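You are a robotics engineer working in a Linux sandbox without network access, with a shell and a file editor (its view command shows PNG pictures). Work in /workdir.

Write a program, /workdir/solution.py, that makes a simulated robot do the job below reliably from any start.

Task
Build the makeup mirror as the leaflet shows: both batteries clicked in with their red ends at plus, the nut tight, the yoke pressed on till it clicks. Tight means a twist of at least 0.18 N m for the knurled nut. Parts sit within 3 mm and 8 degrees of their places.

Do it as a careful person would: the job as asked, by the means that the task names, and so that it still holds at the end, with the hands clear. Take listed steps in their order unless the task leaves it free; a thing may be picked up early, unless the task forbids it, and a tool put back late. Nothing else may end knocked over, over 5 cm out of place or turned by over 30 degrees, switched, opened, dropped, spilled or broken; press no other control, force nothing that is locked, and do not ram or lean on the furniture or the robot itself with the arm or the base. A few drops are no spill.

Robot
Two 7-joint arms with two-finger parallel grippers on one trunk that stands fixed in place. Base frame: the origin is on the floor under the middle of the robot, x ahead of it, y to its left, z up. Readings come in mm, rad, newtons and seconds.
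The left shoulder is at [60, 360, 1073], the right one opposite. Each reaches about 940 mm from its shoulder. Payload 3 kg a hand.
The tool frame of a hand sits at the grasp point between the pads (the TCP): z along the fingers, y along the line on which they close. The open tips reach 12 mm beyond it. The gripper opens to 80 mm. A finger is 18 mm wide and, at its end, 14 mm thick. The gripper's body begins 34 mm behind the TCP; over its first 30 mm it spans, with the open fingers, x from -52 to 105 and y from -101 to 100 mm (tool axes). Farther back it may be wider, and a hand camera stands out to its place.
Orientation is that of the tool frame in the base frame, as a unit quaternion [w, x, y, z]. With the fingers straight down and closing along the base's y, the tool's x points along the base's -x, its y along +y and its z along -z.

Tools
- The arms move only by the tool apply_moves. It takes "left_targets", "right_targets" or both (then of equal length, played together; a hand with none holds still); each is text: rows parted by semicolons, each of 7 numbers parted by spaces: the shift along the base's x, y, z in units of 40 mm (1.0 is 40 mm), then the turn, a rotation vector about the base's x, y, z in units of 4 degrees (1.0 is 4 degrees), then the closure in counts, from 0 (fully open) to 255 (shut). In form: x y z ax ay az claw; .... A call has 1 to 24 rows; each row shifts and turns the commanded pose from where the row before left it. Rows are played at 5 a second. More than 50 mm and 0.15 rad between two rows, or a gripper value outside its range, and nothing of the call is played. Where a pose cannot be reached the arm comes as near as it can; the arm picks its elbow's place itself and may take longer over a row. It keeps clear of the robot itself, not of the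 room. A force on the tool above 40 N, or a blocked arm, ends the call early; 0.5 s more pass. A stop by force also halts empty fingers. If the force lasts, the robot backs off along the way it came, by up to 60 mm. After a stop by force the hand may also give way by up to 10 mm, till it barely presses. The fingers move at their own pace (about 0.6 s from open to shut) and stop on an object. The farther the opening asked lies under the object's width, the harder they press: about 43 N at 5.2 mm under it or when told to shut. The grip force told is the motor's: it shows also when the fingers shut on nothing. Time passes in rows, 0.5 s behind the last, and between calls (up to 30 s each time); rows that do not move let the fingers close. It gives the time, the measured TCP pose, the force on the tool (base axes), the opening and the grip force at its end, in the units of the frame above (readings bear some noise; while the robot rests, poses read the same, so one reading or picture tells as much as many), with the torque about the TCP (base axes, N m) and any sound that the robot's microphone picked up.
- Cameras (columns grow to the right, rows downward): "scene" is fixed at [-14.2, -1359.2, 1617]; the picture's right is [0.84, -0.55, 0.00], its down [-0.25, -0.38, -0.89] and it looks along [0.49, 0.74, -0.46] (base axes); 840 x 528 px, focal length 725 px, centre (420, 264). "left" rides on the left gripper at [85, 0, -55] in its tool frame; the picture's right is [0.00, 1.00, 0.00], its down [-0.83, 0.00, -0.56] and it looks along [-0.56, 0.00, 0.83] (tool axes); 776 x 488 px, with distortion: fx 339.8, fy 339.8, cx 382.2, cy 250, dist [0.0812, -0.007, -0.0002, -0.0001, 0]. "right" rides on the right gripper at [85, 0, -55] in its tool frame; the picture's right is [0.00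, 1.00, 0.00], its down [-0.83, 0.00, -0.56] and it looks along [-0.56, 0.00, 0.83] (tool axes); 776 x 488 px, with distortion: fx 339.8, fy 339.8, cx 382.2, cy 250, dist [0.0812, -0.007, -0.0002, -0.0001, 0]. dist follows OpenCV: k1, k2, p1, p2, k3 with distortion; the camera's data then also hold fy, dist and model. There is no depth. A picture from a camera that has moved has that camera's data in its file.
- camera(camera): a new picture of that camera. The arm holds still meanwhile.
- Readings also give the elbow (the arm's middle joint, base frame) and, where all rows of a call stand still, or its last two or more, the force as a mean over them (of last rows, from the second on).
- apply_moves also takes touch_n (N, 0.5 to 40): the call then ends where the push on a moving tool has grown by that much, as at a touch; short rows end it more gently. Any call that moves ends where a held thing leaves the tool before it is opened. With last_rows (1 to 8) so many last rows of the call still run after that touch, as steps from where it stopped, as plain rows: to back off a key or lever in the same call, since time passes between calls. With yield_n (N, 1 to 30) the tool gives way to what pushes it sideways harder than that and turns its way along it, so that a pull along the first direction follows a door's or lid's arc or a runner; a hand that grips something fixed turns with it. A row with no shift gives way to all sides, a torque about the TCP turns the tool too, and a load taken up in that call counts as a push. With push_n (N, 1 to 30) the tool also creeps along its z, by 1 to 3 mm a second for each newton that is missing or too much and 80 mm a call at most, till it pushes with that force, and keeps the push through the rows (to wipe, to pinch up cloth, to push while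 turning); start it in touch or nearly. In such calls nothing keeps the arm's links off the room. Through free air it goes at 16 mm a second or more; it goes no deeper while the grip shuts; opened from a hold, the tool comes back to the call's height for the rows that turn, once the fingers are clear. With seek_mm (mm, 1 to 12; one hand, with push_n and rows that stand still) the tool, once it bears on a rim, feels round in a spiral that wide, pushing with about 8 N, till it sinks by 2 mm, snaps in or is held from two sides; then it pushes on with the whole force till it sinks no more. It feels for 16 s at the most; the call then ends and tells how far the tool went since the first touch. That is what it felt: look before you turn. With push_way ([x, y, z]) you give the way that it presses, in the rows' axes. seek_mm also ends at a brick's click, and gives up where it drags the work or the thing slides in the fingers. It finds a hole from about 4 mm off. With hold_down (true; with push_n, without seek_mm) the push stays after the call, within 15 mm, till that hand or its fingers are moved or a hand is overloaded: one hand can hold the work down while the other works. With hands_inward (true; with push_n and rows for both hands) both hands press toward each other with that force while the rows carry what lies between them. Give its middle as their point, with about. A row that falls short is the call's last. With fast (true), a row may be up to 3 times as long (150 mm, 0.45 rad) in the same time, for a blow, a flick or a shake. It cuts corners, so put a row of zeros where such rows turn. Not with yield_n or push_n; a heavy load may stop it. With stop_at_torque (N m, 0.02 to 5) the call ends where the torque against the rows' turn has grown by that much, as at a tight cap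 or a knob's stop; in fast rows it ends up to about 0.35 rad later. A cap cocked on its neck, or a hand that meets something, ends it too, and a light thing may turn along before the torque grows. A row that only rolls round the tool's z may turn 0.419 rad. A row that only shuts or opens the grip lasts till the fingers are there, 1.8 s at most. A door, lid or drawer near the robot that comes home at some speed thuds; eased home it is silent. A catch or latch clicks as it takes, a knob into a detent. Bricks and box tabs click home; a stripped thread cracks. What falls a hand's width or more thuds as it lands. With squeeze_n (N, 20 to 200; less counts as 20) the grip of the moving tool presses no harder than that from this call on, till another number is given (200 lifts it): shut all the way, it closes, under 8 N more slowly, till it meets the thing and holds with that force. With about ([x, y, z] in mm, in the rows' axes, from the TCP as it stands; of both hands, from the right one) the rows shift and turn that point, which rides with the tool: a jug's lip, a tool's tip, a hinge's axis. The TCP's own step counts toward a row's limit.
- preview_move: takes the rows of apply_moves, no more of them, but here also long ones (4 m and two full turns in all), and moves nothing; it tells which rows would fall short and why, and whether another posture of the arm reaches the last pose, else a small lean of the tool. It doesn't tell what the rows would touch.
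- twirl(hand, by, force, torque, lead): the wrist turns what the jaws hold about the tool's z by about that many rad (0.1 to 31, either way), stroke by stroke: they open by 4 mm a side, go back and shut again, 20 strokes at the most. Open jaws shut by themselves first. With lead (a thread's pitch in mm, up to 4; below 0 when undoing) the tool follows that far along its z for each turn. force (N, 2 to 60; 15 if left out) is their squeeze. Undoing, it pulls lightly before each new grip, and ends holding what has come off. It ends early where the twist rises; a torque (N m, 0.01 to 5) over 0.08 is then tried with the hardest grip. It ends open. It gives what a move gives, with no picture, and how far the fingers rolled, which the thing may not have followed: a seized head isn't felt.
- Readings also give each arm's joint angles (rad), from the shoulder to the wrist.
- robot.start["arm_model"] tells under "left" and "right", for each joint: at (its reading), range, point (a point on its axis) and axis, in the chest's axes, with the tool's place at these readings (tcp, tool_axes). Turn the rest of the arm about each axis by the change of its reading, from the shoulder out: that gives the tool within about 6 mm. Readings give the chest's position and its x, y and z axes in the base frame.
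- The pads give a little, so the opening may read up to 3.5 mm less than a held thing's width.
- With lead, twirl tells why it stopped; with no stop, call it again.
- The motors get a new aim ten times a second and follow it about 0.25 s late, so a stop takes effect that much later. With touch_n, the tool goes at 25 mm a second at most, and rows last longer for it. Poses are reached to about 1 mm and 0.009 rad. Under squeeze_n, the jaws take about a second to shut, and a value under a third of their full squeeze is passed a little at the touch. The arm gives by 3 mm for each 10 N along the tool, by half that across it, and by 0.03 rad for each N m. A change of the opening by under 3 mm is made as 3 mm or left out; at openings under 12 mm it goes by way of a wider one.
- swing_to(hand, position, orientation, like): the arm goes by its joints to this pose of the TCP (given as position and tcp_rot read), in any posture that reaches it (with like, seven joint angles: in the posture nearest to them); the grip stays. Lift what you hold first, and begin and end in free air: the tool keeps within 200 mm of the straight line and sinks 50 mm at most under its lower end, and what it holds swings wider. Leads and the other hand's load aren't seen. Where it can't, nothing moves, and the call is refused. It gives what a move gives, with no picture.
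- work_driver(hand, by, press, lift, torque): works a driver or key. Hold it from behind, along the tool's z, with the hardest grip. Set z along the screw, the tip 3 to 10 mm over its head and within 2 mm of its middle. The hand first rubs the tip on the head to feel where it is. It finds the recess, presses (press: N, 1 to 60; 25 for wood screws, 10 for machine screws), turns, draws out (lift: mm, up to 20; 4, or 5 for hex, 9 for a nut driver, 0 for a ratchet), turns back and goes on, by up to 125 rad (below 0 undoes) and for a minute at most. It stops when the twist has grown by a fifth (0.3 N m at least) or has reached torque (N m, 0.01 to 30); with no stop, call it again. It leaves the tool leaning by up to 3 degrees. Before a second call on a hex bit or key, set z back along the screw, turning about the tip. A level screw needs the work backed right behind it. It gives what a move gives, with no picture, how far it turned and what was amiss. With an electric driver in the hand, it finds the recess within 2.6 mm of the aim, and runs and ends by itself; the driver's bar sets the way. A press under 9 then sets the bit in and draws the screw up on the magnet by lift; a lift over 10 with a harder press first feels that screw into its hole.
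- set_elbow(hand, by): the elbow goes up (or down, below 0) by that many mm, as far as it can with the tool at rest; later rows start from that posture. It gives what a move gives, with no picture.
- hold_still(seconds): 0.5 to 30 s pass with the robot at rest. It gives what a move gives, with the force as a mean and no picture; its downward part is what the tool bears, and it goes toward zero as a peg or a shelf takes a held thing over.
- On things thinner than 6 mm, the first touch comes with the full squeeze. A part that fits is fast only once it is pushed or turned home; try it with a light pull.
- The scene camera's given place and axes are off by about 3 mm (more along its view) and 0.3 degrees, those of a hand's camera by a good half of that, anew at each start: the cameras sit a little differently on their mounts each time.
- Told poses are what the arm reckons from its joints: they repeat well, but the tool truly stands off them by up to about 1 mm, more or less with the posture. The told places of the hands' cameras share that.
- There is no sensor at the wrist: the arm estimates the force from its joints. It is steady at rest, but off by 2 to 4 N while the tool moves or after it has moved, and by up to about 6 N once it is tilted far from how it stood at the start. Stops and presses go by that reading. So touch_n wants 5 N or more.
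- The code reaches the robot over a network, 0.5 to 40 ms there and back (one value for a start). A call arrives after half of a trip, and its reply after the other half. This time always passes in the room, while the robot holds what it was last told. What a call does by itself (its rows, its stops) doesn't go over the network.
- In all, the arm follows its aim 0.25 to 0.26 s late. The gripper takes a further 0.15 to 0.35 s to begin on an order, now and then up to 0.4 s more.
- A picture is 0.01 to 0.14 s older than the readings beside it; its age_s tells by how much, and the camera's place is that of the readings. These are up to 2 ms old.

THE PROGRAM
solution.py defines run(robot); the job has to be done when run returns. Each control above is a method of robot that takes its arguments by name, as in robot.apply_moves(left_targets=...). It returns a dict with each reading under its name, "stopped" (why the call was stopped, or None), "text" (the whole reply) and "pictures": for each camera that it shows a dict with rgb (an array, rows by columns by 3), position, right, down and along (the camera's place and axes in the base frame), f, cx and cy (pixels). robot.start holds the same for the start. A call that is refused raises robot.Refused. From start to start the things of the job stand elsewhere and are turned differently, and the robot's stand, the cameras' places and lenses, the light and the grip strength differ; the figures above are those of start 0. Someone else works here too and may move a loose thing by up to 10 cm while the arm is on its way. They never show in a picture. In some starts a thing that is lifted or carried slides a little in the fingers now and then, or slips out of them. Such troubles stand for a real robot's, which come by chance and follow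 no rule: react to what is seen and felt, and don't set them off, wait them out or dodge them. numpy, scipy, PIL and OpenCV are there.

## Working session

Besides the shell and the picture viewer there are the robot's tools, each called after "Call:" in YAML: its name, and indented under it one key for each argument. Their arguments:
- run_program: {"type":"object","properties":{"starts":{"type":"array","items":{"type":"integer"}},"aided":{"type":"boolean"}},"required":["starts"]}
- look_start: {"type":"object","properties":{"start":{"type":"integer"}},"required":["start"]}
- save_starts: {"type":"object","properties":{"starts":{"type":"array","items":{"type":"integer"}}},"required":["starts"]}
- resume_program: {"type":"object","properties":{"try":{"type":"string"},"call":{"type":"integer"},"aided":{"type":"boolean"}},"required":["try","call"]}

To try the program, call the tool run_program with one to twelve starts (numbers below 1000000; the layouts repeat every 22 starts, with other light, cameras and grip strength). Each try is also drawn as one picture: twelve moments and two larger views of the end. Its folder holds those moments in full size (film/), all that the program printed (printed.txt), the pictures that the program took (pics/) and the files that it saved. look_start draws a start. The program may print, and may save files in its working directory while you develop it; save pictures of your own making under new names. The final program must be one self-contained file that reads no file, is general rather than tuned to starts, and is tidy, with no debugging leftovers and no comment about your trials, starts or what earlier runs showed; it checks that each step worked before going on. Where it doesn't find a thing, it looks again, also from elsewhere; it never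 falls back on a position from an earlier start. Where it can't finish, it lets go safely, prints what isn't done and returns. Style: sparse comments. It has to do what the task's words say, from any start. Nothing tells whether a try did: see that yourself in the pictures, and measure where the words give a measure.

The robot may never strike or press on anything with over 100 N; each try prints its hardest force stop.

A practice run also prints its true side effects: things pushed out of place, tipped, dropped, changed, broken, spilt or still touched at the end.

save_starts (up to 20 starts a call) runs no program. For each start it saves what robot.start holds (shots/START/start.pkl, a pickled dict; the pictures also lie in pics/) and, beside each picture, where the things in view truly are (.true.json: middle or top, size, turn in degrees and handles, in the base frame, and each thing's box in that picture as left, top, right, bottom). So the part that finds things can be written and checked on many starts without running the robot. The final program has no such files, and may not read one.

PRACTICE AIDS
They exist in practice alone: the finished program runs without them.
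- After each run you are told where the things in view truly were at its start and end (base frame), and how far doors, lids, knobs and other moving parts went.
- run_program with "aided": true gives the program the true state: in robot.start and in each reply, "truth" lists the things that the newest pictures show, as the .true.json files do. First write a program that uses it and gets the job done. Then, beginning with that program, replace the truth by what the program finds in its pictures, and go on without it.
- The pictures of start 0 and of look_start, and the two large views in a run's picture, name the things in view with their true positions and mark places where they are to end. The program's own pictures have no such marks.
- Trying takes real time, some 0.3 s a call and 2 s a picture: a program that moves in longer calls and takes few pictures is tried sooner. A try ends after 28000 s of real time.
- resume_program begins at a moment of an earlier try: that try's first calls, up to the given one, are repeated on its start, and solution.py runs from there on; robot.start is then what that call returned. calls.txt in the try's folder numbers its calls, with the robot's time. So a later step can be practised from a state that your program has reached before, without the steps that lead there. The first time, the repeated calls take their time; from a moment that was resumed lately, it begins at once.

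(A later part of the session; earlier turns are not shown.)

```bash
cd /workdir; cat dev/src/c_plan.py
```

```text
# ---------------------------------------------------------------- grips and room to move

HAND = [Box((-20.5, 20.5), (-101, 101), (-60, -34)), Box((-28, 28), (-101, 101), (-105, -60)),
        Box((-52, -20), (-17, 17), (-82, -45)), Box((78, 112), (-18, 18), (-82, -50)),
        Box((20, 55), (-9, 9), (-100, -80)), Box((55, 85), (-9, 9), (-92, -70)), Box((-48, 48), (-48, 48), (-260, -105))]
HAND_CORNERS = np.concatenate([grid_of(*box.limits) for box in HAND])
FAR = 32.0
NOTHING = np.zeros((0, 3))
Grip = collections.namedtuple("Grip", "cost pose width fits", defaults=[True])
Plan = collections.namedtuple("Plan", "cost grip")
Relay = collections.namedtuple("Relay", "cost grip place ways")


def distance_to(boxes, T, points):
    limits, points = np.array([box.limits for box in boxes]), T[:3, :3].T @ points.T - (T[:3, 3] @ T[:3, :3])[:, None]
    points = points[:, ((points > limits[..., :1].min(0) - FAR) & (points < limits[..., 1:].max(0) + FAR)).all(0)]
    beyond = np.maximum(limits[..., :1] - points, points - limits[..., 1:])
    return (norm(np.maximum(beyond, 0), axis=1) + np.minimum(beyond.max(1), 0)).min(initial=FAR)


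def distance_to_limb(end, direction, length, radius, points):
    points = points[points[:, 2] > end[2] - 2 * radius - FAR]
    along = np.clip((end - points) @ direction, 0, length)
    return min(norm(points - end + along[:, None] * direction, axis=1).min(initial=math.inf), end[2] - TABLE) - radius


def stand(x, y, z, rotation=np.eye(3)):
    return frame((x, y, z), rotation)


def at_height(T, z):
    return stand(*T[:2, 3], z, T[:3, :3])


def grip_at(height, lean, ahead=0.0, yaw=0.0):
    rotation = hand(yaw, lean)
    return frame(height * Z + ahead * rotation[:, 2], rotation)


def kind(key):
    return key.rstrip(" 12")


def laid_at(name, T, spot):
    """The pose with the turn of T in which a part lies on the table with its middle over a spot."""
    T = shifted(T, spot - middle_of(name, T))
    return shifted(T, (TABLE - apply(T, SKINS[name])[:, 2].min()) * Z)


@dataclass
class Part:
    """seat is the part's height in the base. grips are in the part's frame and hold for each of its turns; with those that
    fit, it can be put on. lays are its ways to lie on the table, each with the turns from which it settles into that.
    doubt is how far it may settle in the fingers."""
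    seat: float
    grips: list
    turns: list
    lays: list
    doubt: tuple = (1.5, 0.5, 2.5, 1.5, 4, 1.5)


def first(option):
    return option[0]


WALL = 4.0
SAME = frame()
ANY_YAW = spins(Z, range(0, 360, 15))
HALF_TURN = spins(Z, (0, 180))
ROLLED = spins(X, range(-60, 61, 5))
SIDEWAYS = frame(rotation=ON_ITS_SIDE)
FLIPS = {name: stand(0, 0, height, turn(X, 180)) for name, height in (("cover", 0), ("column", 24.9), ("nut", 11.9), ("head", 0))}
POST_GRIPS = [stand(68.5 * s, 13 * t, -43, hand(90 * t, lean)) for s in SIDES for t in SIDES for lean in (35, 38, 45, 52)]
BATTERY_GRIPS = [Grip(abs(lean) / 10 + 5 * (ahead < -8) + abs(aside), grip_at(0, lean, ahead, 90) @ stand(aside, 0, 0), 49.5)
                 for lean in range(-20, 41, 10) for ahead, aside in ((-8, 0), (-12, 0), (-9, -5), (-9, 5))]
BATTERY_GRIPS += [Grip(cost + abs(x) / 10 + lean / 10, stand(x, 0, height + math.sqrt(lean) / 2, hand(0, lean)), width, False)
                  for cost, height, width in ((4, 7, 13.6), (6, 11.5, 13.6), (12, 16.5, 10.5))
                  for x in (-19, -10, 0, 10, 19) for lean in (0, 15, 30)]
COVER_GRIPS = [Grip((lean - 42) / 3, shifted(grip_at(43.5, lean), 1.3 * X), 26.6) for lean in (42, 47)]
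COVER_GRIPS += [Grip(3, grip_at(41, lean), 26.6, False) for lean in (0, 20)]
COVER_GRIPS += [Grip(8, FLIPS["cover"] @ stand(0, 62.5 * s, -2, hand(0, lean)), WALL, False) for s in SIDES for lean in (0, 42)]
YOKE_GRIPS = [Grip(0, grip_at(17, 0, yaw=yaw), 20.9) for yaw in (-19, 19)]
YOKE_GRIPS += [Grip(4, shifted(grip_at(81, lean, -11, 90), 68 * s * X), 16.4, False) for s in SIDES for lean in (-45, -55)]
YOKE_GRIPS += [Grip(6 + abs(lean) / 20, frame(yoke_arc(angle), turn(Y, -angle) @ turn(X, roll)) @ grip_at(0, lean, -5 - abs(lean) / 11, yaw), 7.8, False)
               for angle in (25, 45, 65) for roll in range(0, 360, 30) for lean in (-45, 0, 45) for yaw in (0, 180)]
HEAD_GRIPS = [Grip(max(lean / 10, -lean / 6) + abs(around) / 15, frame(turn(Y, around) @ (47 * Z), hand(0, lean)), 16.0)
              for lean in range(-50, 51, 10) for around in (0, 20, 40, -20, -40) if lean * around >= 0]
HEAD_GRIPS += [Grip(8, frame(turn(Y, around) @ (47 * Z), hand(0, lean)), 16.0, False)
               for around in (-60, 60) for lean in (around / 2, around, around * 1.5)]
HEAD_GRIPS += [Grip(12, frame(rotation=turn(X, 90)) @ stand(x, 0, z, hand(yaw, lean)), 14.6, False)
               for x, z, yaw, lean in ((73.8, 7.8, 0, 45), (71, 7.5, 0, 22), (68.5, 5.5, 0, 0), (68.5, 5.5, 180, 0))]
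HEAD_TURNS = HALF_TURN + [FLIPS["head"] @ spin for spin in HALF_TURN]
PARTS = {
    "base": Part(0, [Grip(lean / 10, grip_at(84, lean), 11.8) for lean in (0, 15, 30, 45)], ANY_YAW, [(SAME, ANY_YAW)]),
    "battery": Part(27, BATTERY_GRIPS, HALF_TURN, [(SAME, ROLLED)], (0.3, 0.3, 1.5, 2, 2, 2)),
    "cover": Part(16, COVER_GRIPS, ANY_YAW, [(lay, ANY_YAW) for lay in (SAME, SIDEWAYS, FLIPS["cover"])]),
    "column": Part(55, [Grip(lean / 10, grip_at(24 + lean / 15, lean), 21.1) for lean in (0, 15, 30)]
                   + [Grip(8, grip_at(16, lean, -8), 21.1) for lean in (-45, -55)] + [Grip(8, grip_at(13, -89, -4), 21.1, False)],
                   ANY_YAW + [FLIPS["column"] @ spin for spin in ANY_YAW], [(SAME, ANY_YAW), (SIDEWAYS, ANY_YAW)]),
    "nut": Part(80, [Grip(abs(lean) / 10 + 4 * (lean < 0), grip_at(14 + abs(lean) / 15, lean), 31.0) for lean in (0, 15, 30, -27)]
                + [Grip(8, grip_at(7, lean, -10), 31.0) for lean in (-45, -55)] + [Grip(8, grip_at(6, -90, -4), 31.0, False)],
                ANY_YAW + [FLIPS["nut"] @ spin for spin in ANY_YAW],
                [(SAME, ANY_YAW), (SIDEWAYS, [tip @ spin for tip in spins(Y, (0, -12, 12)) for spin in ANY_YAW]), (FLIPS["nut"], ANY_YAW)]),
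    "yoke": Part(94, YOKE_GRIPS, HALF_TURN, [(SAME, HALF_TURN), (frame(rotation=turn(X, 91.4)), HALF_TURN)], (1.5, 0.5, 2.5, 2, 4, 3)),
    "head": Part(179, HEAD_GRIPS, HEAD_TURNS, [(lay, HEAD_TURNS) for lay in spins(Y, (0, 45)) + spins(X, [90])]),
}


def hold_of(name, grip):
    """The part's pose in the hand. The column and the head are alike either way up: their top is toward the hand."""
    hold = inv(grip)
    return hold @ FLIPS[name] if name in ("column", "head") and hold[2, 2] > 0 else hold


class Table:
    """What is known to lie where, and what the hands can do there."""

    def __init__(self):
        self.loose, self.lost, self.fitted, self.mishaps, self.wall, self.views = {}, set(), [], [], 480.0, []

    @property
    def base(self):
        return self.loose["base"]

    def has(self, name):
        return any(name == fitted for fitted, _ in self.fitted)

    def skin(self, key):
        things = [(kind(key), SAME)] + self.fitted * (key == "base")
        return np.concatenate([apply(self.loose[key] @ T, SKINS[name]) for name, T in things])

    def obstacles(self, *without):
        return np.concatenate([self.skin(key) for key in self.loose if key not in without] + [np.zeros((1, 3))])

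    def room(self, arm, T, width, points, gripped=NOTHING):
        """The least gap between the arm and the points, the table or the wall; only the fingers may touch gripped."""
        wrist, forearm, pin, _, _ = arm.posture(T)
        corners, tips = apply(T, HAND_CORNERS), apply(T, mirrored((9, width / 2 + 14, 12)))
        return min(distance_to(HAND, T, points), distance_to(HAND, T, gripped), distance_to(fingers(width), T, points),
                   distance_to_limb(wrist, forearm, 250, 70, points), distance_to_limb(wrist + 70 * pin, forearm, 120, 60, points),
                   corners[:, 2].min() - TABLE, 4 * (tips[:, 2].min() - TABLE), self.wall - corners[:, 1].max(), self.wall - wrist[1] - 130)

    def effort(self, arm, T, width, points, gripped=NOTHING, grace=0):
        """The cost of coming down to a pose; infinite where it is out of reach or in the way of something."""
        if T[2, 2] > -0.45:
            return math.inf
        slack = min(arm.slack(T), arm.slack(lifted(T, 70)))
        room = math.inf if slack >= -2 * grace else -math.inf
        for up in (0, 12, 30, 55):
            if room >= -grace:
                room = min(room, self.room(arm, lifted(T, up), width, points, gripped))
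        if room < -grace:
            return math.inf
        _, _, _, bend, roll = arm.posture(T)
        distrust = sum(6 * math.exp(-sum(gap(T, mishap)) / 20) for mishap in self.mishaps)
        return (4 * math.exp(-slack / 15) + 8 * math.exp(-room / 4) + max(0, 30 - bend) / 10
                + abs(roll - arm.posture(arm.pose).roll) / 400 + distrust)

    def widest(self, arm, poses, width, points):
        """The widest opening round a part's width for which the fingers have room at the poses."""
        openings = [min(OPEN, width + extra) for extra in (OPEN, 28, 17, 9)]
        return next((opening for opening in openings if all(self.room(arm, T, opening, points) > 3 for T in poses)), openings[-1])

    def grips_on(self, arm, key, T, fitting=False):
        """The grips that a hand can take on a part that lies at T, with all their costs."""
        name, points = kind(key), self.obstacles(key)
        gripped = apply(T, SKINS[name])
        for grip in PARTS[name].grips:
            turned = []
            for spin in PARTS[name].turns if grip.fits or not fitting else ():
                pose = T @ spin @ grip.pose
                if pose[2, 2] < -0.5 and abs(pose[2, 1]) < (0.4 if grip.fits and name != "head" else 0.75):
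                    cost = grip.cost + 20 * abs(pose[2, 1]) + self.effort(arm, pose, grip.width + 9, points, gripped)
                    turned.append(grip._replace(cost=cost, pose=spin @ grip.pose))
            yield from (each for each in sorted(turned, key=first)[:5] if each.cost < math.inf)

    def placings(self, arm, hold, width, targets, points, grace=0):
        """(cost, target) for the targets at which a part that is held so can be let go, the easiest first."""
        options = [(self.effort(arm, target @ inv(hold), width + 8, points, grace=grace), target) for target in targets]
        return sorted((option for option in options if option[0] < math.inf), key=first)

    def plan_move(self, arm, key, T, grips, targets):
        """The easiest of the grips on a part at T that also serves to put it at one of the targets."""
        points, queue = self.obstacles(key), [(grip.cost + 4, grip, None) for grip in grips]
        while queue:
            queue.sort(key=first)
            cost, grip, goal = queue.pop(0)
            if goal is None:
                hold = hold_of(kind(key), grip.pose)
                queue += [(grip.cost + more, grip, target @ inv(hold)) for more, target in self.placings(arm, hold, grip.width, targets, points)[:2]]
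            elif arm.reaches(T @ grip.pose, goal):
                log('plan', arm.side, key, '%.1f' % cost, 'w', grip.width, *['yaw %.0f tilt %.0f' % (tilt_and_yaw(H)[1], np.degrees(norm(tilt_and_yaw(H)[0]))) for H in (T @ grip.pose, goal)])  #D
                return Plan(cost, grip)
        return Plan(math.inf, None)

    def handy(self, T, points, spare):
        """Whether the right hand can do all the work on a base that stands there."""
        arm, radial = self.right, heading(T[:3, 3] - self.right.shoulder)
        poses = [stand(*T[:2, 3], TABLE + height, hand(radial)) for height in (90, 270)]
        if not self.has("cover"):
            poses += [T @ stand(0, side * SLOT, height) @ grip_at(0, 10, -8, 90 * side) for side in SIDES for height in (38, 90)]
        if min(map(arm.slack, poses)) < spare:
            return False
        poses += [stand(*T[:2, 3], TABLE + 94, hand(radial + yaw)) for yaw in range(-100, 201, 30)]
        return all(self.room(arm, pose, 60, points) > spare for pose in poses)

    def shoves(self, arm, key):
        """(cost, hand pose, shift) for the pushes with shut fingers that take a thing along a free way."""
        skin, points, middle = self.skin(key), self.obstacles(key), middle_of(kind(key), self.loose[key])
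        nearby, radius = cKDTree(points), norm((skin - middle)[:, :2], axis=1).max()
        for way in ring(1, 0, 18):
            lane = skin[(abs((skin - middle) @ np.cross(Z, way)) < 9) & (skin[:, 2] < skin[:, 2].min() + 45)]
            touching = [(nearby.query(skin + far * way + 5 * Z, distance_upper_bound=4)[0] < 4).sum() for far in range(0, 121, 10)]
            for far in (40, 80, 120) if len(lane) else ():
                goal = middle + far * way
                if max(touching[:far // 10 + 1]) > touching[0] + 8 or not self.is_bare(goal, radius + 25):
                    break
                back, shift, options = lane[np.argmin(lane @ way)], (far + 10) * way, []
                start = middle + ((back - middle) @ way - 22) * way
                for yaw, lean in itertools.product(range(0, 360, 30), (0, 22, 45)):
                    pose = stand(*start[:2], max(back[2] + 6, TABLE + 17), hand(heading(way) + yaw, lean))
                    cost = self.effort(arm, pose, 0, np.r_[points, skin]) + lean / 10 + 3 * bool(yaw % 90)
                    for k in (1, 0.5):
                        cost += cost < math.inf and self.effort(arm, shifted(pose, k * shift), 0, points)
                    options.append((cost, pose, shift))
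                if min(options, key=first)[0] < math.inf and norm((goal - self.right.shoulder)[:2]) < 770:
                    yield min(options, key=first)

    def plan_shove(self, arm, key):
        """The push, of a part or of the base beside it, that leaves most room for gripping the part: the thing, a pose and a shift."""
        plans = []
        for pushed in (key, "base"):
            before = self.loose[pushed]
            for cost, pose, shift in list(self.shoves(arm, pushed)):
                self.loose[pushed] = shifted(before, shift - 10 * unit(shift))
                if pushed != key and not self.handy(self.base, self.obstacles("base"), 3):
                    continue
                room = cKDTree(self.obstacles(key)[:, :2]).query(self.skin(key)[:, :2])[0].min()
                apart = cKDTree(self.skin("base")[:, :2]).query(self.skin(key)[:, :2])[0].min()
                grips = self.grips_on(self.right, key, self.loose[key])
                plans.append((cost / 2 + 5 * (pushed != key) + min([grip.cost for grip in grips] + [50]) - (min(room, 60) + min(apart, 120)) / 6, pushed, pose, shift))
            self.loose[pushed] = before
        log('shoves', [(round(p[0]), p[1], f1(p[3][:2])) for p in sorted(plans, key=first)[:4]])  #D
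        return next((plan[1:] for plan in sorted(plans, key=first)[:8] if arm.reaches(plan[2], shifted(*plan[2:]))), None)

    def gauge(self, arm, load):
        """A function that tells the clearance of the hand, and of the held part's skin if there is one, at a pose."""
        points, width = self.obstacles(), OPEN if load is None else arm.width
        nearby = cKDTree(points)

        def clearance(T):
            room = self.room(arm, T, width, points)
            if load is None:
                return room
            carried = apply(T, load)
            return min(room, nearby.query(carried, distance_upper_bound=2 * FAR)[0].min() / 1.6, carried[:, 2].min() - TABLE)

        return clearance

    def plan_way(self, arm, goal, load=None, onward=()):
        """Poses that lead to the goal over what is in the way, and leave the arm fit for the onward poses.

        A load goes no higher than it must, and not toward the table's edge."""
        start, clearance, ways = arm.pose, self.gauge(arm, load), []

        def clear_height(T):
            lowest = max(T[2, 3], TABLE + 165) if load is None or "base" in self.lost else TABLE + 35
            heights, rooms = lowest + np.arange(0, 330, 15), []
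            while len(rooms) < len(heights) and max(rooms, default=0) <= 16:
                T = at_height(T, heights[len(rooms)])
                rooms.append(min(clearance(T), arm.slack(T) + 25))
            return heights[np.argmax(rooms)]

        def drawn_in(T, by, upright):
            x, y, z = T[:3, 3] + by * unit((arm.shoulder - T[:3, 3]) * (1, 1, 0))
            return stand(x if load is None else max(x, min(T[0, 3], 590)), y, z, hand(tilt_and_yaw(T)[1]) if upright else T[:3, :3])

        for other_way, upright, inward in itertools.product((False, True), (False, True), (0, 70, 140)):
            near, far = drawn_in(start, inward, upright), drawn_in(goal, inward, upright)
            track = arm.route(near, far, 30, other_way)
            track = [start] + (arm.route(start, near, 30) + track + arm.route(far, goal, 30) if inward or upright else track)
            heights, index = np.array([clear_height(T) for T in track]), np.arange(len(track))
            heights[[0, -1]] = np.maximum(heights[[0, -1]], (start[2, 3], goal[2, 3]))
            heights = (heights - 30 * np.maximum(abs(index - index[:, None]) - 1, 0)).max(1)
            track = [at_height(T, height) for T, height in zip(track, heights)]
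            up, down = (arm.route(a, b) if gap(a, b)[0] > 0.01 else [] for a, b in ((start, track[0]), (track[-1], goal)))
            poses = up + track[1:] + down
            least, misses = min(map(clearance, track)), arm.misses(poses)
            if least > 0 and 0 not in misses:
                ways.append((min(least - 12, 0) - 5 * len(misses) - 20 * (not arm.reaches(*onward, by=poses)), poses))
                if ways[-1][0] == 0:
                    log('way', other_way, upright, inward, round(least), heights[::2].round())  #D
                    return poses
        if not ways:
            raise Trouble("there is no free way")
        log('way poor', [round(way[0]) for way in ways])  #D
        return max(ways, key=first)[1]

    def is_bare(self, spot, radius):
        """Whether a round spot lies wholly on the table."""
        edge = ring(radius, TABLE, 16) + (*spot[:2], 0)
        return all(any(view.sample("no wood", point[None]) < 0.5 for view in self.views if view.sees(point[None])[0])
                   for point in edge[edge[:, 0] < 600])

    def places(self, key, T, near, openness=0.5):
        """(pose, ways to let go) for laying a part from T on bare table, the nearest and most open spots first; upright stays upright."""
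        name, taken = kind(key), []
        radius = max(30, norm(SKINS[name] - SKINS[name].mean(0), axis=1).max())
        spots = grid_of(range(500, 821, 15), range(-520, 300, 15), 0)
        rooms = np.minimum(cKDTree(self.obstacles(key)[:, :2]).query(spots[:, :2])[0] - radius, 100)
        order = np.argsort(norm((spots - near)[:, :2], axis=1) - openness * rooms + 2000 * (rooms < 20))
        for spot in spots[order[rooms[order] > 6]]:
            in_reach = norm((spot - self.right.shoulder)[:2]) < (830 if name == "cover" else 760)
            if "base" in self.lost and norm((spot - self.base[:3, 3])[:2]) < 190 + radius:
                continue
            if in_reach and all(norm(spot - old) > 45 for old in taken) and self.is_bare(spot, radius + 20):
                taken.append(spot)
                for lay, turns in PARTS[name].lays[:1 if T[2, 2] > 0.95 else None]:
                    for spin in spins(Z, (0,) if turns is ANY_YAW and abs(lay[2, 2]) > 0.99 else range(0, 360, 45)):
                        yield laid_at(name, spin @ lay, spot), [laid_at(name, spin @ lay @ each, spot) for each in turns]

    def find_wall(self):
        """The wall on the left runs along the table's edge."""
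        view, ys = self.views[0], np.arange(380, 700, 5)
        wood = [y for y in ys if view.sample("wood", grid_of(range(620, 800, 15), y, TABLE)) > 0.5]
        self.wall = max(wood, default=440) + 20.0
        log('wall', self.wall)  #D
```

```bash
cd /workdir; sed -n 1,430p dev/src/d_job.py
```

```text
# ---------------------------------------------------------------- looking

LOOKOUTS = {"left": (150,), "right": (-130, -460)}
PARKED = {"left": stand(530, 150, 1380, hand(0)), "right": stand(500, -480, 1120, hand(0))}
BATTERIES = "battery 1", "battery 2"


class Watcher(Table):
    """Moves the cameras about and keeps track of the things."""

    def __init__(self, robot):
        super().__init__()
        self.robot = robot
        self.left, self.right = Arm(robot, "left"), Arm(robot, "right")
        self.arm, self.searches = self.left, 0
        self.held = self.grip = self.hold = self.first_hold = self.aim = None

    def use(self, arm):
        if arm is not self.arm:
            self.park()
            self.arm = arm

    def park(self):
        self.arm.opening = OPEN
        self.travel(PARKED[self.arm.side])

    @property
    def load(self):
        return apply(self.hold, SKINS[kind(self.held)]) if self.held else None

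    @property
    def slipped(self):
        return self.held and abs(self.arm.width - self.grip.width) > min(3, self.grip.width / 2)

    def travel(self, goal, *onward):
        if abs(self.arm.read("joint angles")[4]) > 2.2:
            self.arm.untwist()
        poses = self.plan_way(self.arm, goal, self.load, onward)
        poses = drop_test(self, poses)  #D
        stopped = poses and self.arm.play(poses)
        if stopped:
            raise Trouble(stopped)
        if max(gap(self.arm.pose, goal)) > 3:
            self.arm.go(goal)

    def survey(self):
        self.views = []
        for arm in (self.left, self.right):
            self.use(arm)
            shots = [arm.first_shot]
            for y in LOOKOUTS[arm.side]:
                arm.go(stand(570, y, 1030, hand(0, 12)))
                shots.insert(0, (arm.look().picture, arm.pose))
            for shot in shots[::-1]:
                if not arm.calibrated:
                    arm.calibrate(*shot)
            self.views += [arm.view_of(*shot) for shot in shots]
            arm.wood = wood_colour(arm.view_of(*shots[0]))
        self.find_wall()
        for name, stance in LAID_OUT.items():
            found = sightings(name, [stance], self.views)
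            for i, key in enumerate(BATTERIES if name == "battery" else (name,)):
                if i < len(found):
                    self.note(key, found[i])
                elif name != "leaflet":
                    self.lost.add(key)
            if found and name in ("leaflet", "base", "head", "yoke"):
                for view in self.views:
                    view.cover.append((SOLIDS[name], found[0]))
        if not self.lost.intersection(BATTERIES):
            first, second = (self.loose[key] for key in BATTERIES)
            self.loose["battery rest"] = frame((first + second)[:3, 3] / 2, first[:3, :3])

    def note(self, key, T):
        on_rest = key in ("yoke", "head") and T[2, 2] > 0.99 and abs((T - LAID_OUT[key].pose)[2, 3]) < 5
        for each in (key, key + " rest") if on_rest else (key,):
            self.loose[each] = T
            self.lost.discard(each)
        note_pose('note', key, T, self.robot)  #D

    def look(self):
        view = self.arm.look()
        if self.held:
            self.check_hold(view)
        return view

    def check_hold(self, view):
        """Measures how the part lies in the fingers, also if it has slid down in them, and hides it in the view."""
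        name = kind(self.held)
        if self.slipped:
            raise Trouble(f"the {name} slipped out")
        solids, doubt, expected = SOLIDS[name], np.array(PARTS[name].doubt), view.tool @ self.first_hold
        T, share = fit(solids, expected, [view], doubt, view.tool, 12)
        slides = [fit(solids, shifted(expected, -drop * Z), [view], doubt * (1.5, 1, 1.5, 1, 2, 1), view.tool, 30)[0] for drop in (4, 11, 18, 25)]
        slid, slid_share = best(fit(solids, slid, [view], doubt, view.tool) for slid in slides)
        log('hold', name, '%.2f %.2f' % (share, slid_share), f1(six_of(inv(view.tool) @ T @ inv(self.first_hold))), f1(six_of(inv(view.tool) @ slid @ inv(self.first_hold))))  #D
        note_fit(name, view, expected, T, share)  #D
        if slid_share > share + 0.1:
            T, share = slid, slid_share
        if share > 0.3:
            self.hold = inv(view.tool) @ T
            if max(gap(self.hold, self.first_hold)) > 4:
                self.first_hold = self.hold
        note_pose('held', name, view.tool @ self.hold, self.robot)  #D
        view.cover.append((solids, view.tool @ self.hold))

    def look_at(self, point, distance, bearing=0, slanted=False):
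        """Takes a picture of a point from about that far and that side; gives None where the arm has no room for it."""
        arm, clearance = self.arm, self.gauge(self.arm, self.load)
        tries = [(1, 20), (1, 5), (1, -10), (1.3, 5), (1.3, -10), (1.3, -25), (1.8, -25)]
        for farther, lean in [(1, -5)] * slanted + tries:
            T = frame(rotation=hand(heading(point - arm.shoulder) + bearing, lean))
            T = shifted(T, point - apply(T @ arm.mount, farther * distance * np.array([0, -0.1, 1])))
            if arm.slack(T) > 10 and clearance(T) > 25:
                arm.opening = 0 if self.held else OPEN
                self.travel(T)
                return self.look()
        return None

    def see_base(self):
        """A picture from where the hand is, or from above if its camera points past the base."""
        view = self.look()
        if view.pose[2, 2] > -0.65:
            view = self.look_at(apply(self.base, 80 * Z), 280) or view
        return view

    def model(self, key):
        """A thing's solids; the base's include what is fitted on it, as far as that shows."""
        if key != "base":
            return SOLIDS[kind(key)] + HEAD * (key == "head rest" and "head" in self.loose)
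        solids = BASE[:1] + ROD if self.has("cover") else BASE
        if self.has("cover") and not self.has("yoke"):
            solids = solids + BLADE
        return solids + [solid.raised(T[2, 3]) for name, T in self.fitted if name not in ("battery", "head") for solid in SOLIDS[name]]

    def known(self):
        things = [(kind(key), T) for key, T in self.loose.items() if key not in self.lost]
        return things + [(name, self.base @ T) for name, T in self.fitted if "base" not in self.lost]

    def is_twin(self, key, T):
        """Whether a sighting of a battery is really one of the other battery."""
        return any(name == kind(key) and norm((T - other)[:2, 3]) < 12 for name, other in self.known())

    def find(self, key):
        """Looks for a thing however it lies: first where it was, then all over the table, and from several sides."""
        self.use(self.right)
        name, stances, below = kind(key), FALLEN[kind(key)], 0
        supports = cKDTree(self.obstacles(*self.lost))
        if key == "base" and self.has("cover"):
            below, supports = PARTS["cover"].seat, None
            name, stances = "cover", [Stance(COVER_COLOURS, on_table(below, self.base[:3, :3]))]
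        cover = [(SOLIDS[other], T) for other, T in self.known() if other in ("leaflet", "head", "yoke", "column", name)]
        spots = [(*self.loose[key][:2, 3], TABLE)] if key in self.loose else []
        self.searches += 1
        side = 23 * self.searches % 60 - 30
        for spot in np.array(spots + [(700, y, TABLE) for y in (-100, -450, 220)]):
            views = []
            for bearings in ((-60, 0, 60), (120, -120)):
                for bearing in bearings:
                    view = self.look_at(spot, 330, side + bearing, bearing != 0)
                    if view:
                        view.cover += cover
                        views.append(view)
                for T in sightings(name, stances, views, [(v - 270, v + 270) for v in spot[:2]], supports)[:3] if views else ():
                    if not self.is_twin(key, T) and self.confirm(key, shifted(T, -below * Z), views, side + 30):
                        return
        raise Trouble(f"the {kind(key)} was not found")

    def confirm(self, key, T, views, bearing):
        """Takes a closer look at a sighting from another side, and notes its pose if it holds."""
        before, self.loose[key] = self.loose.get(key), T
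        middle = middle_of(kind(key), T)
        close = self.look_at(middle, 220, bearing, True) or self.look_at(middle, 220)
        if close:
            flat, leaning = (fit(self.model(key), T, [close] + views, spread, frame(middle), 14) for spread in (ON_TABLE, ANYHOW))
            log('confirm %.2f %.2f' % (flat[1], leaning[1]))  #D
            leans = norm(six_of(leaning[0] @ inv(T))[3:5]) > 4 and leaning[1] > flat[1] + 0.03
            T, share = leaning if leans and key not in ("base", "head rest") else flat
            note_fit(key, close, self.loose[key], T, share)  #D
            if share > 0.4 and not self.is_twin(key, T):
                self.note(key, settled(kind(key), levelled(kind(key), T)))
                if key in BATTERIES and norm((T - self.base)[:2, 3]) < 100:
                    self.check_base(close)
                return True
        del self.loose[key]
        if before is not None:
            self.loose[key] = before
        return False

    def locate(self, keys):
        for key in self.lost.intersection(keys):
            self.find(key)

    def measure(self, key, view, limit, spread=ON_TABLE, yaws=(0,)):
        """Refits a loose thing in a view, where it is expected within the limit."""
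        before = self.loose[key]
        for wide in (1, 3):
            doubt = np.multiply(spread, (wide, wide, 1, 1, 1, 1))
            T, share = best(fit(self.model(key), before @ spin, [view], doubt, upright_pivot(before), 14 * wide) for spin in spins(Z, yaws))
            if share > 0.38:
                break
        note_fit(key, view, before, T, share, self.model(key))  #D
        note_pose('measure %.2f' % share, key, T, self.robot)  #D
        if share < 0.38 or norm(T[:3, 3] - before[:3, 3]) > limit:
            self.lost.add(key)
            raise Trouble(f"the {kind(key)} is not where it was")
        self.loose[key] = T

    def check_base(self, view):
        self.measure("base", view, 12, (2.5, 2.5, 1, 0.2, 0.2, 1.5), (0,) if self.has("cover") else (0, -5, 5, -10, 10))

    def turn_by_marks(self, views):
        T = fit(BASE[:2], self.base, views, ON_TABLE, search=14)[0]
        marks = grid_of((36, 38.7, 41.5), (-SLOT, SLOT), 16)
        return [(T @ spin, views[-1].sample("red", apply(T @ spin, marks))) for spin in spins(Z, range(0, 360, 2))]

    def turn_by_shape(self, views):
        shape, doubt = BLADE, 1
        if self.has("yoke"):
            shape, doubt, views = [solid.raised(PARTS["yoke"].seat) for solid in YOKE], 3, views[-1:]
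        fits = [fit(shape, self.base @ spin, views, np.array([doubt, doubt, 1, 0.1, 0.1, 8]), shifted(self.base, 108 * Z), 6)
                for spin in spins(Z, range(-90, 90, 10))]
        return [(frame(self.base[:3, 3], turn(Z, heading(T[:, 0]))), share) for T, share in fits]

    def read_base(self):
        """Finds the base's exact place and turn: by its plus marks, else by the blade or the yoke."""
        self.use(self.right)
        self.locate(["base"])
        covered, views = self.has("cover"), []
        height, distance = (150, 250) if self.has("yoke") else (108, 85) if covered else (20, 250)
        for bearing in (0, 70, 180, -70):
            view = self.look_at(apply(self.base, height * Z), distance, bearing)
            if view is None:
                continue
            if covered and not self.has("yoke"):
                # Each view is a little off; the earlier ones are made to agree with this one.
                before = self.base
                self.check_base(view)
                views = [old.moved((self.base - before)[:3, 3]) for old in views]
            views.append(view)
            if len(views) > covered:
                T, merit = best(self.turn_by_shape(views) if covered else self.turn_by_marks(views))
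                note_pose('turn %.2f' % merit, 'base', T, self.robot)  #D
                if merit > 0.45:
                    self.loose["base"] = T
                    return self.check_base(view)
        self.lost.add("base")
        raise Trouble("the base's turn was not seen")

    def lies_on(self, key, seat, above=3.5, askew=7):
        """Whether a loose part was last seen at a seat in the base, at most that high above it and that much askew."""
        if key not in self.loose or key in self.lost:
            return False
        name = kind(key)
        T = inv(self.base @ seat) @ self.loose[key]
        T = T @ FLIPS[name] if name in ("column", "head") and T[2, 2] < 0 else T
        axes = (0,) if name == "battery" else (2,) if name in ROUND else (0, 2)
        return norm(T[:2, 3]) < 6 and -6 < T[2, 3] < above and all(T[i, i] > math.cos(math.radians(askew)) for i in axes)

    def check_seat(self, key, seat, view):
        """Makes sure by sight that a part which was let go is at its seat."""
        name = kind(key)
        if name != "cover":
            view.cover.append((SOLIDS[name], self.base @ seat))
            self.check_base(view)
            view.cover.pop()
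        expected = self.base @ seat
        view.cover.append((ROD + BLADE, self.base))
        aside = 4 if name == "cover" else 1
        T, share = fit(SOLIDS[name], expected, [view], np.array([aside, aside, 3, 2, 2, 2]), search=14)
        note_fit(name, view, expected, T, share)  #D
        log('seat', name, '%.2f' % share, f1(six_of(inv(expected) @ T)))  #D
        if share < 0.38:
            self.lost.add(key)
            raise Trouble(f"the {name} is not on the base")
        if name == "cover" and norm((T - expected)[:3, 3]) < 15:
            self.loose["base"] = shifted(self.base, (T - expected)[:3, 3] * (1, 1, 0))
        self.note(key, T)
        if not self.lies_on(key, seat):
            raise Trouble(f"the {name} is not seated")

    def count_in(self, key, seat):
        del self.loose[key]
        self.fitted.append((kind(key), seat))
        self.right.clicked = False


# ---------------------------------------------------------------- handling

class Handler(Watcher):
    """Takes, carries and sets down the parts."""

    def follow(self, key, pose, view, limit):
        """Measures a thing anew, and moves a hand pose along with it."""
        before = self.loose[key]
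        self.measure(key, view, limit)
        spun = turn(Z, 0 if key in ROUND and abs(before[2, 2]) > 0.99 else six_of(self.loose[key] @ inv(before))[5])
        return frame(spun @ (pose - before)[:3, 3] + (*self.loose[key][:2, 3], before[2, 3]), spun @ pose[:3, :3])

    def pick(self, key, grip):
        arm, name, points = self.arm, kind(key), self.obstacles(key)
        pose = self.aim = self.loose[key] @ grip.pose
        arm.opening = self.widest(arm, [lifted(pose, up) for up in (22, 45, 70, 100)], grip.width, points)
        self.travel(lifted(pose, 70), pose)
        pose = self.follow(key, pose, arm.look(), 15)
        arm.go(lifted(pose, 22), step=20)
        pose = self.follow(key, pose, arm.look(), 4)
        arm.jaws(min(grip.width + 28, self.widest(arm, [pose, lifted(pose, 11)], grip.width, points)))
        self.lost.add(key)
        arm.go(pose, step=5, within=1.2, touch_n=10)
        width = arm.jaws(0)
        if abs(width - grip.width) > 2:
            raise Trouble(f"the grip on the {name} failed")
        self.lost.discard(key)
        hold = hold_of(name, inv(self.loose.pop(key)) @ pose)
        if name == "yoke" and grip.fits:
            # The pads settle on the nearest flats of the hub.
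            askew = wrap(2 * heading(hold[:, 0])) / 2
            hold = frame(rotation=turn(Z, math.copysign(11.25, askew) - askew)) @ hold
        self.held, self.grip, self.hold, self.first_hold, arm.clicked = key, grip._replace(width=width), hold, hold, False
        arm.rise(25, 10)
        self.look()
        if (arm.pose @ hold)[2, 3] - (arm.pose @ self.hold)[2, 3] > 10 and grip.fits:
            arm.lower(25, 7)
            self.release(18)
            raise Trouble(f"the {name} slid in the fingers")

    def release(self, extra):
        """Lets go; the part counts as lost till it has been seen again."""
        key, self.held = self.held, None
        self.loose[key] = self.arm.pose @ self.hold
        self.lost.add(key)
        self.arm.jaws(min(OPEN, self.grip.width + extra))
        return key

    def set_in(self, pose, slack=6):
        """Lowers the held part till it touches, feels for the way on if it is too high, and makes sure that it went all the way."""
        arm, floor = self.arm, (pose @ self.hold)[2, 3]
        for seeks_left in (2, 1, 0):
            arm.lower(arm.pose[2, 3] - pose[2, 3] + 8, 8, 3)
            log('left to go %.1f' % (arm.pose[2, 3] - pose[2, 3]))  #D
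            if arm.pose[2, 3] - pose[2, 3] < 2.5 and arm.width > self.grip.width - 3:
                return
            self.look()
            if (arm.pose @ self.hold)[2, 3] < floor + slack:
                return
            if seeks_left:
                arm.seek()
        raise Trouble(f"the {kind(self.held)} did not go on")

    def choose(self, targets, grace=2):
        """The easiest of the targets at which the held part can be let go, or None."""
        options = self.placings(self.arm, self.hold, self.grip.width, targets, self.obstacles(), grace)
        return next((target for _, target in options[:5] if self.arm.reaches(target @ inv(self.hold))), None)

    def put_down(self, place, ways):
        arm, name, target = self.arm, kind(self.held), self.choose(ways)
        if target is None:
            raise Trouble(f"the {name} cannot be put down as it is held")
        self.aim = target @ inv(self.hold)
        self.travel(shifted(self.aim, 20 * Z), self.aim)
        self.look()
        pose = target @ inv(self.hold)
        if name == "head" and self.grip.fits:
            self.set_in(pose)
        else:
            arm.go(shifted(pose, 16 * Z), within=1, touch_n=10)
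            arm.lower(arm.pose[2, 3] - pose[2, 3] + 2, 10 if name == "base" else 7, 3)
        key = self.release(18)
        if name == "cover" and self.grip.width < 2 * WALL:
            arm.go(arm.pose @ stand(0, 0, -35), step=10)
        arm.go(lifted(arm.pose, 45), step=20)
        arm.jaws(OPEN)
        self.loose[key] = place
        self.measure(key, arm.look(), 15)
        self.loose[key] = at_height(self.loose[key], place[2, 3])
        self.lost.discard(key)

    def put_aside(self):
        """Lays the held part on the table, or the head back on its rest."""
        self.look()
        options = itertools.islice(self.places(self.held, self.arm.pose @ self.hold, self.arm.pose[:3, 3]), 400)
        if self.held == "head" and self.grip.fits:
            rest = self.loose["head rest"]
            options = itertools.chain([(rest, [rest @ spin for spin in HALF_TURN])], options)
        for place, ways in options:
            if self.choose(ways, 0) is not None:
                return self.put_down(place, ways)
        raise Trouble(f"there is no place for the {kind(self.held)}")

    def plan_fetch(self, key, T, targets):
        return self.plan_move(self.right, key, T, self.grips_on(self.right, key, T, fitting=True), targets)

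    def plan_relay(self, arm, key, T, targets, moves, count=240):
        """The first of so many moves that leave a part where and how the right hand can take it well.

        With no number of moves, it is one to any open spot."""
        grips, relays = list(self.grips_on(arm, key, T)), []
        options = self.places(key, T, T[:3, 3]) if moves == 1 else self.places(key, T, (660, -300, 0), 4)
        for place, ways in itertools.islice(options, count if grips else 0):
            if max(gap(place, T)) < (20 if moves else 60) or moves == 1 and not any(self.grips_on(self.right, key, place, fitting=True)):
                continue
            cost, grip = self.plan_move(arm, key, T, grips, ways)
            if grip and moves:
                onward = self.plan_fetch(key, place, targets) if moves == 1 else self.plan_relay(self.right, key, place, targets, 1, 48)
                cost += onward.cost if onward.cost < 30 * moves else math.inf
            if cost < math.inf:
                relays.append(Relay(cost, grip, place, ways))
            if len(relays) == 4:
                break
        return min(relays, key=first, default=Relay(math.inf, None, None, None))

    def bring_closer(self, key, targets):
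        for moves, arm in itertools.product((1, 2, None), (self.right, self.left)):
            if any(self.grips_on(arm, key, self.loose[key])):
                self.use(arm)
                relay = self.plan_relay(arm, key, self.loose[key], targets, moves, 120 if moves == 2 else 240)
                if relay.grip:
                    log('relay', arm.side, moves, round(relay.cost), f1(relay.place[:3, 3]))  #D
                    self.pick(key, relay.grip)
                    return self.put_down(relay.place, relay.ways)
        self.shove(key)

    def shove(self, key):
        """Makes room round a part that no hand can grip."""
        for arm in (self.right, self.left):
            self.use(arm)
            plan = self.plan_shove(arm, key)
```

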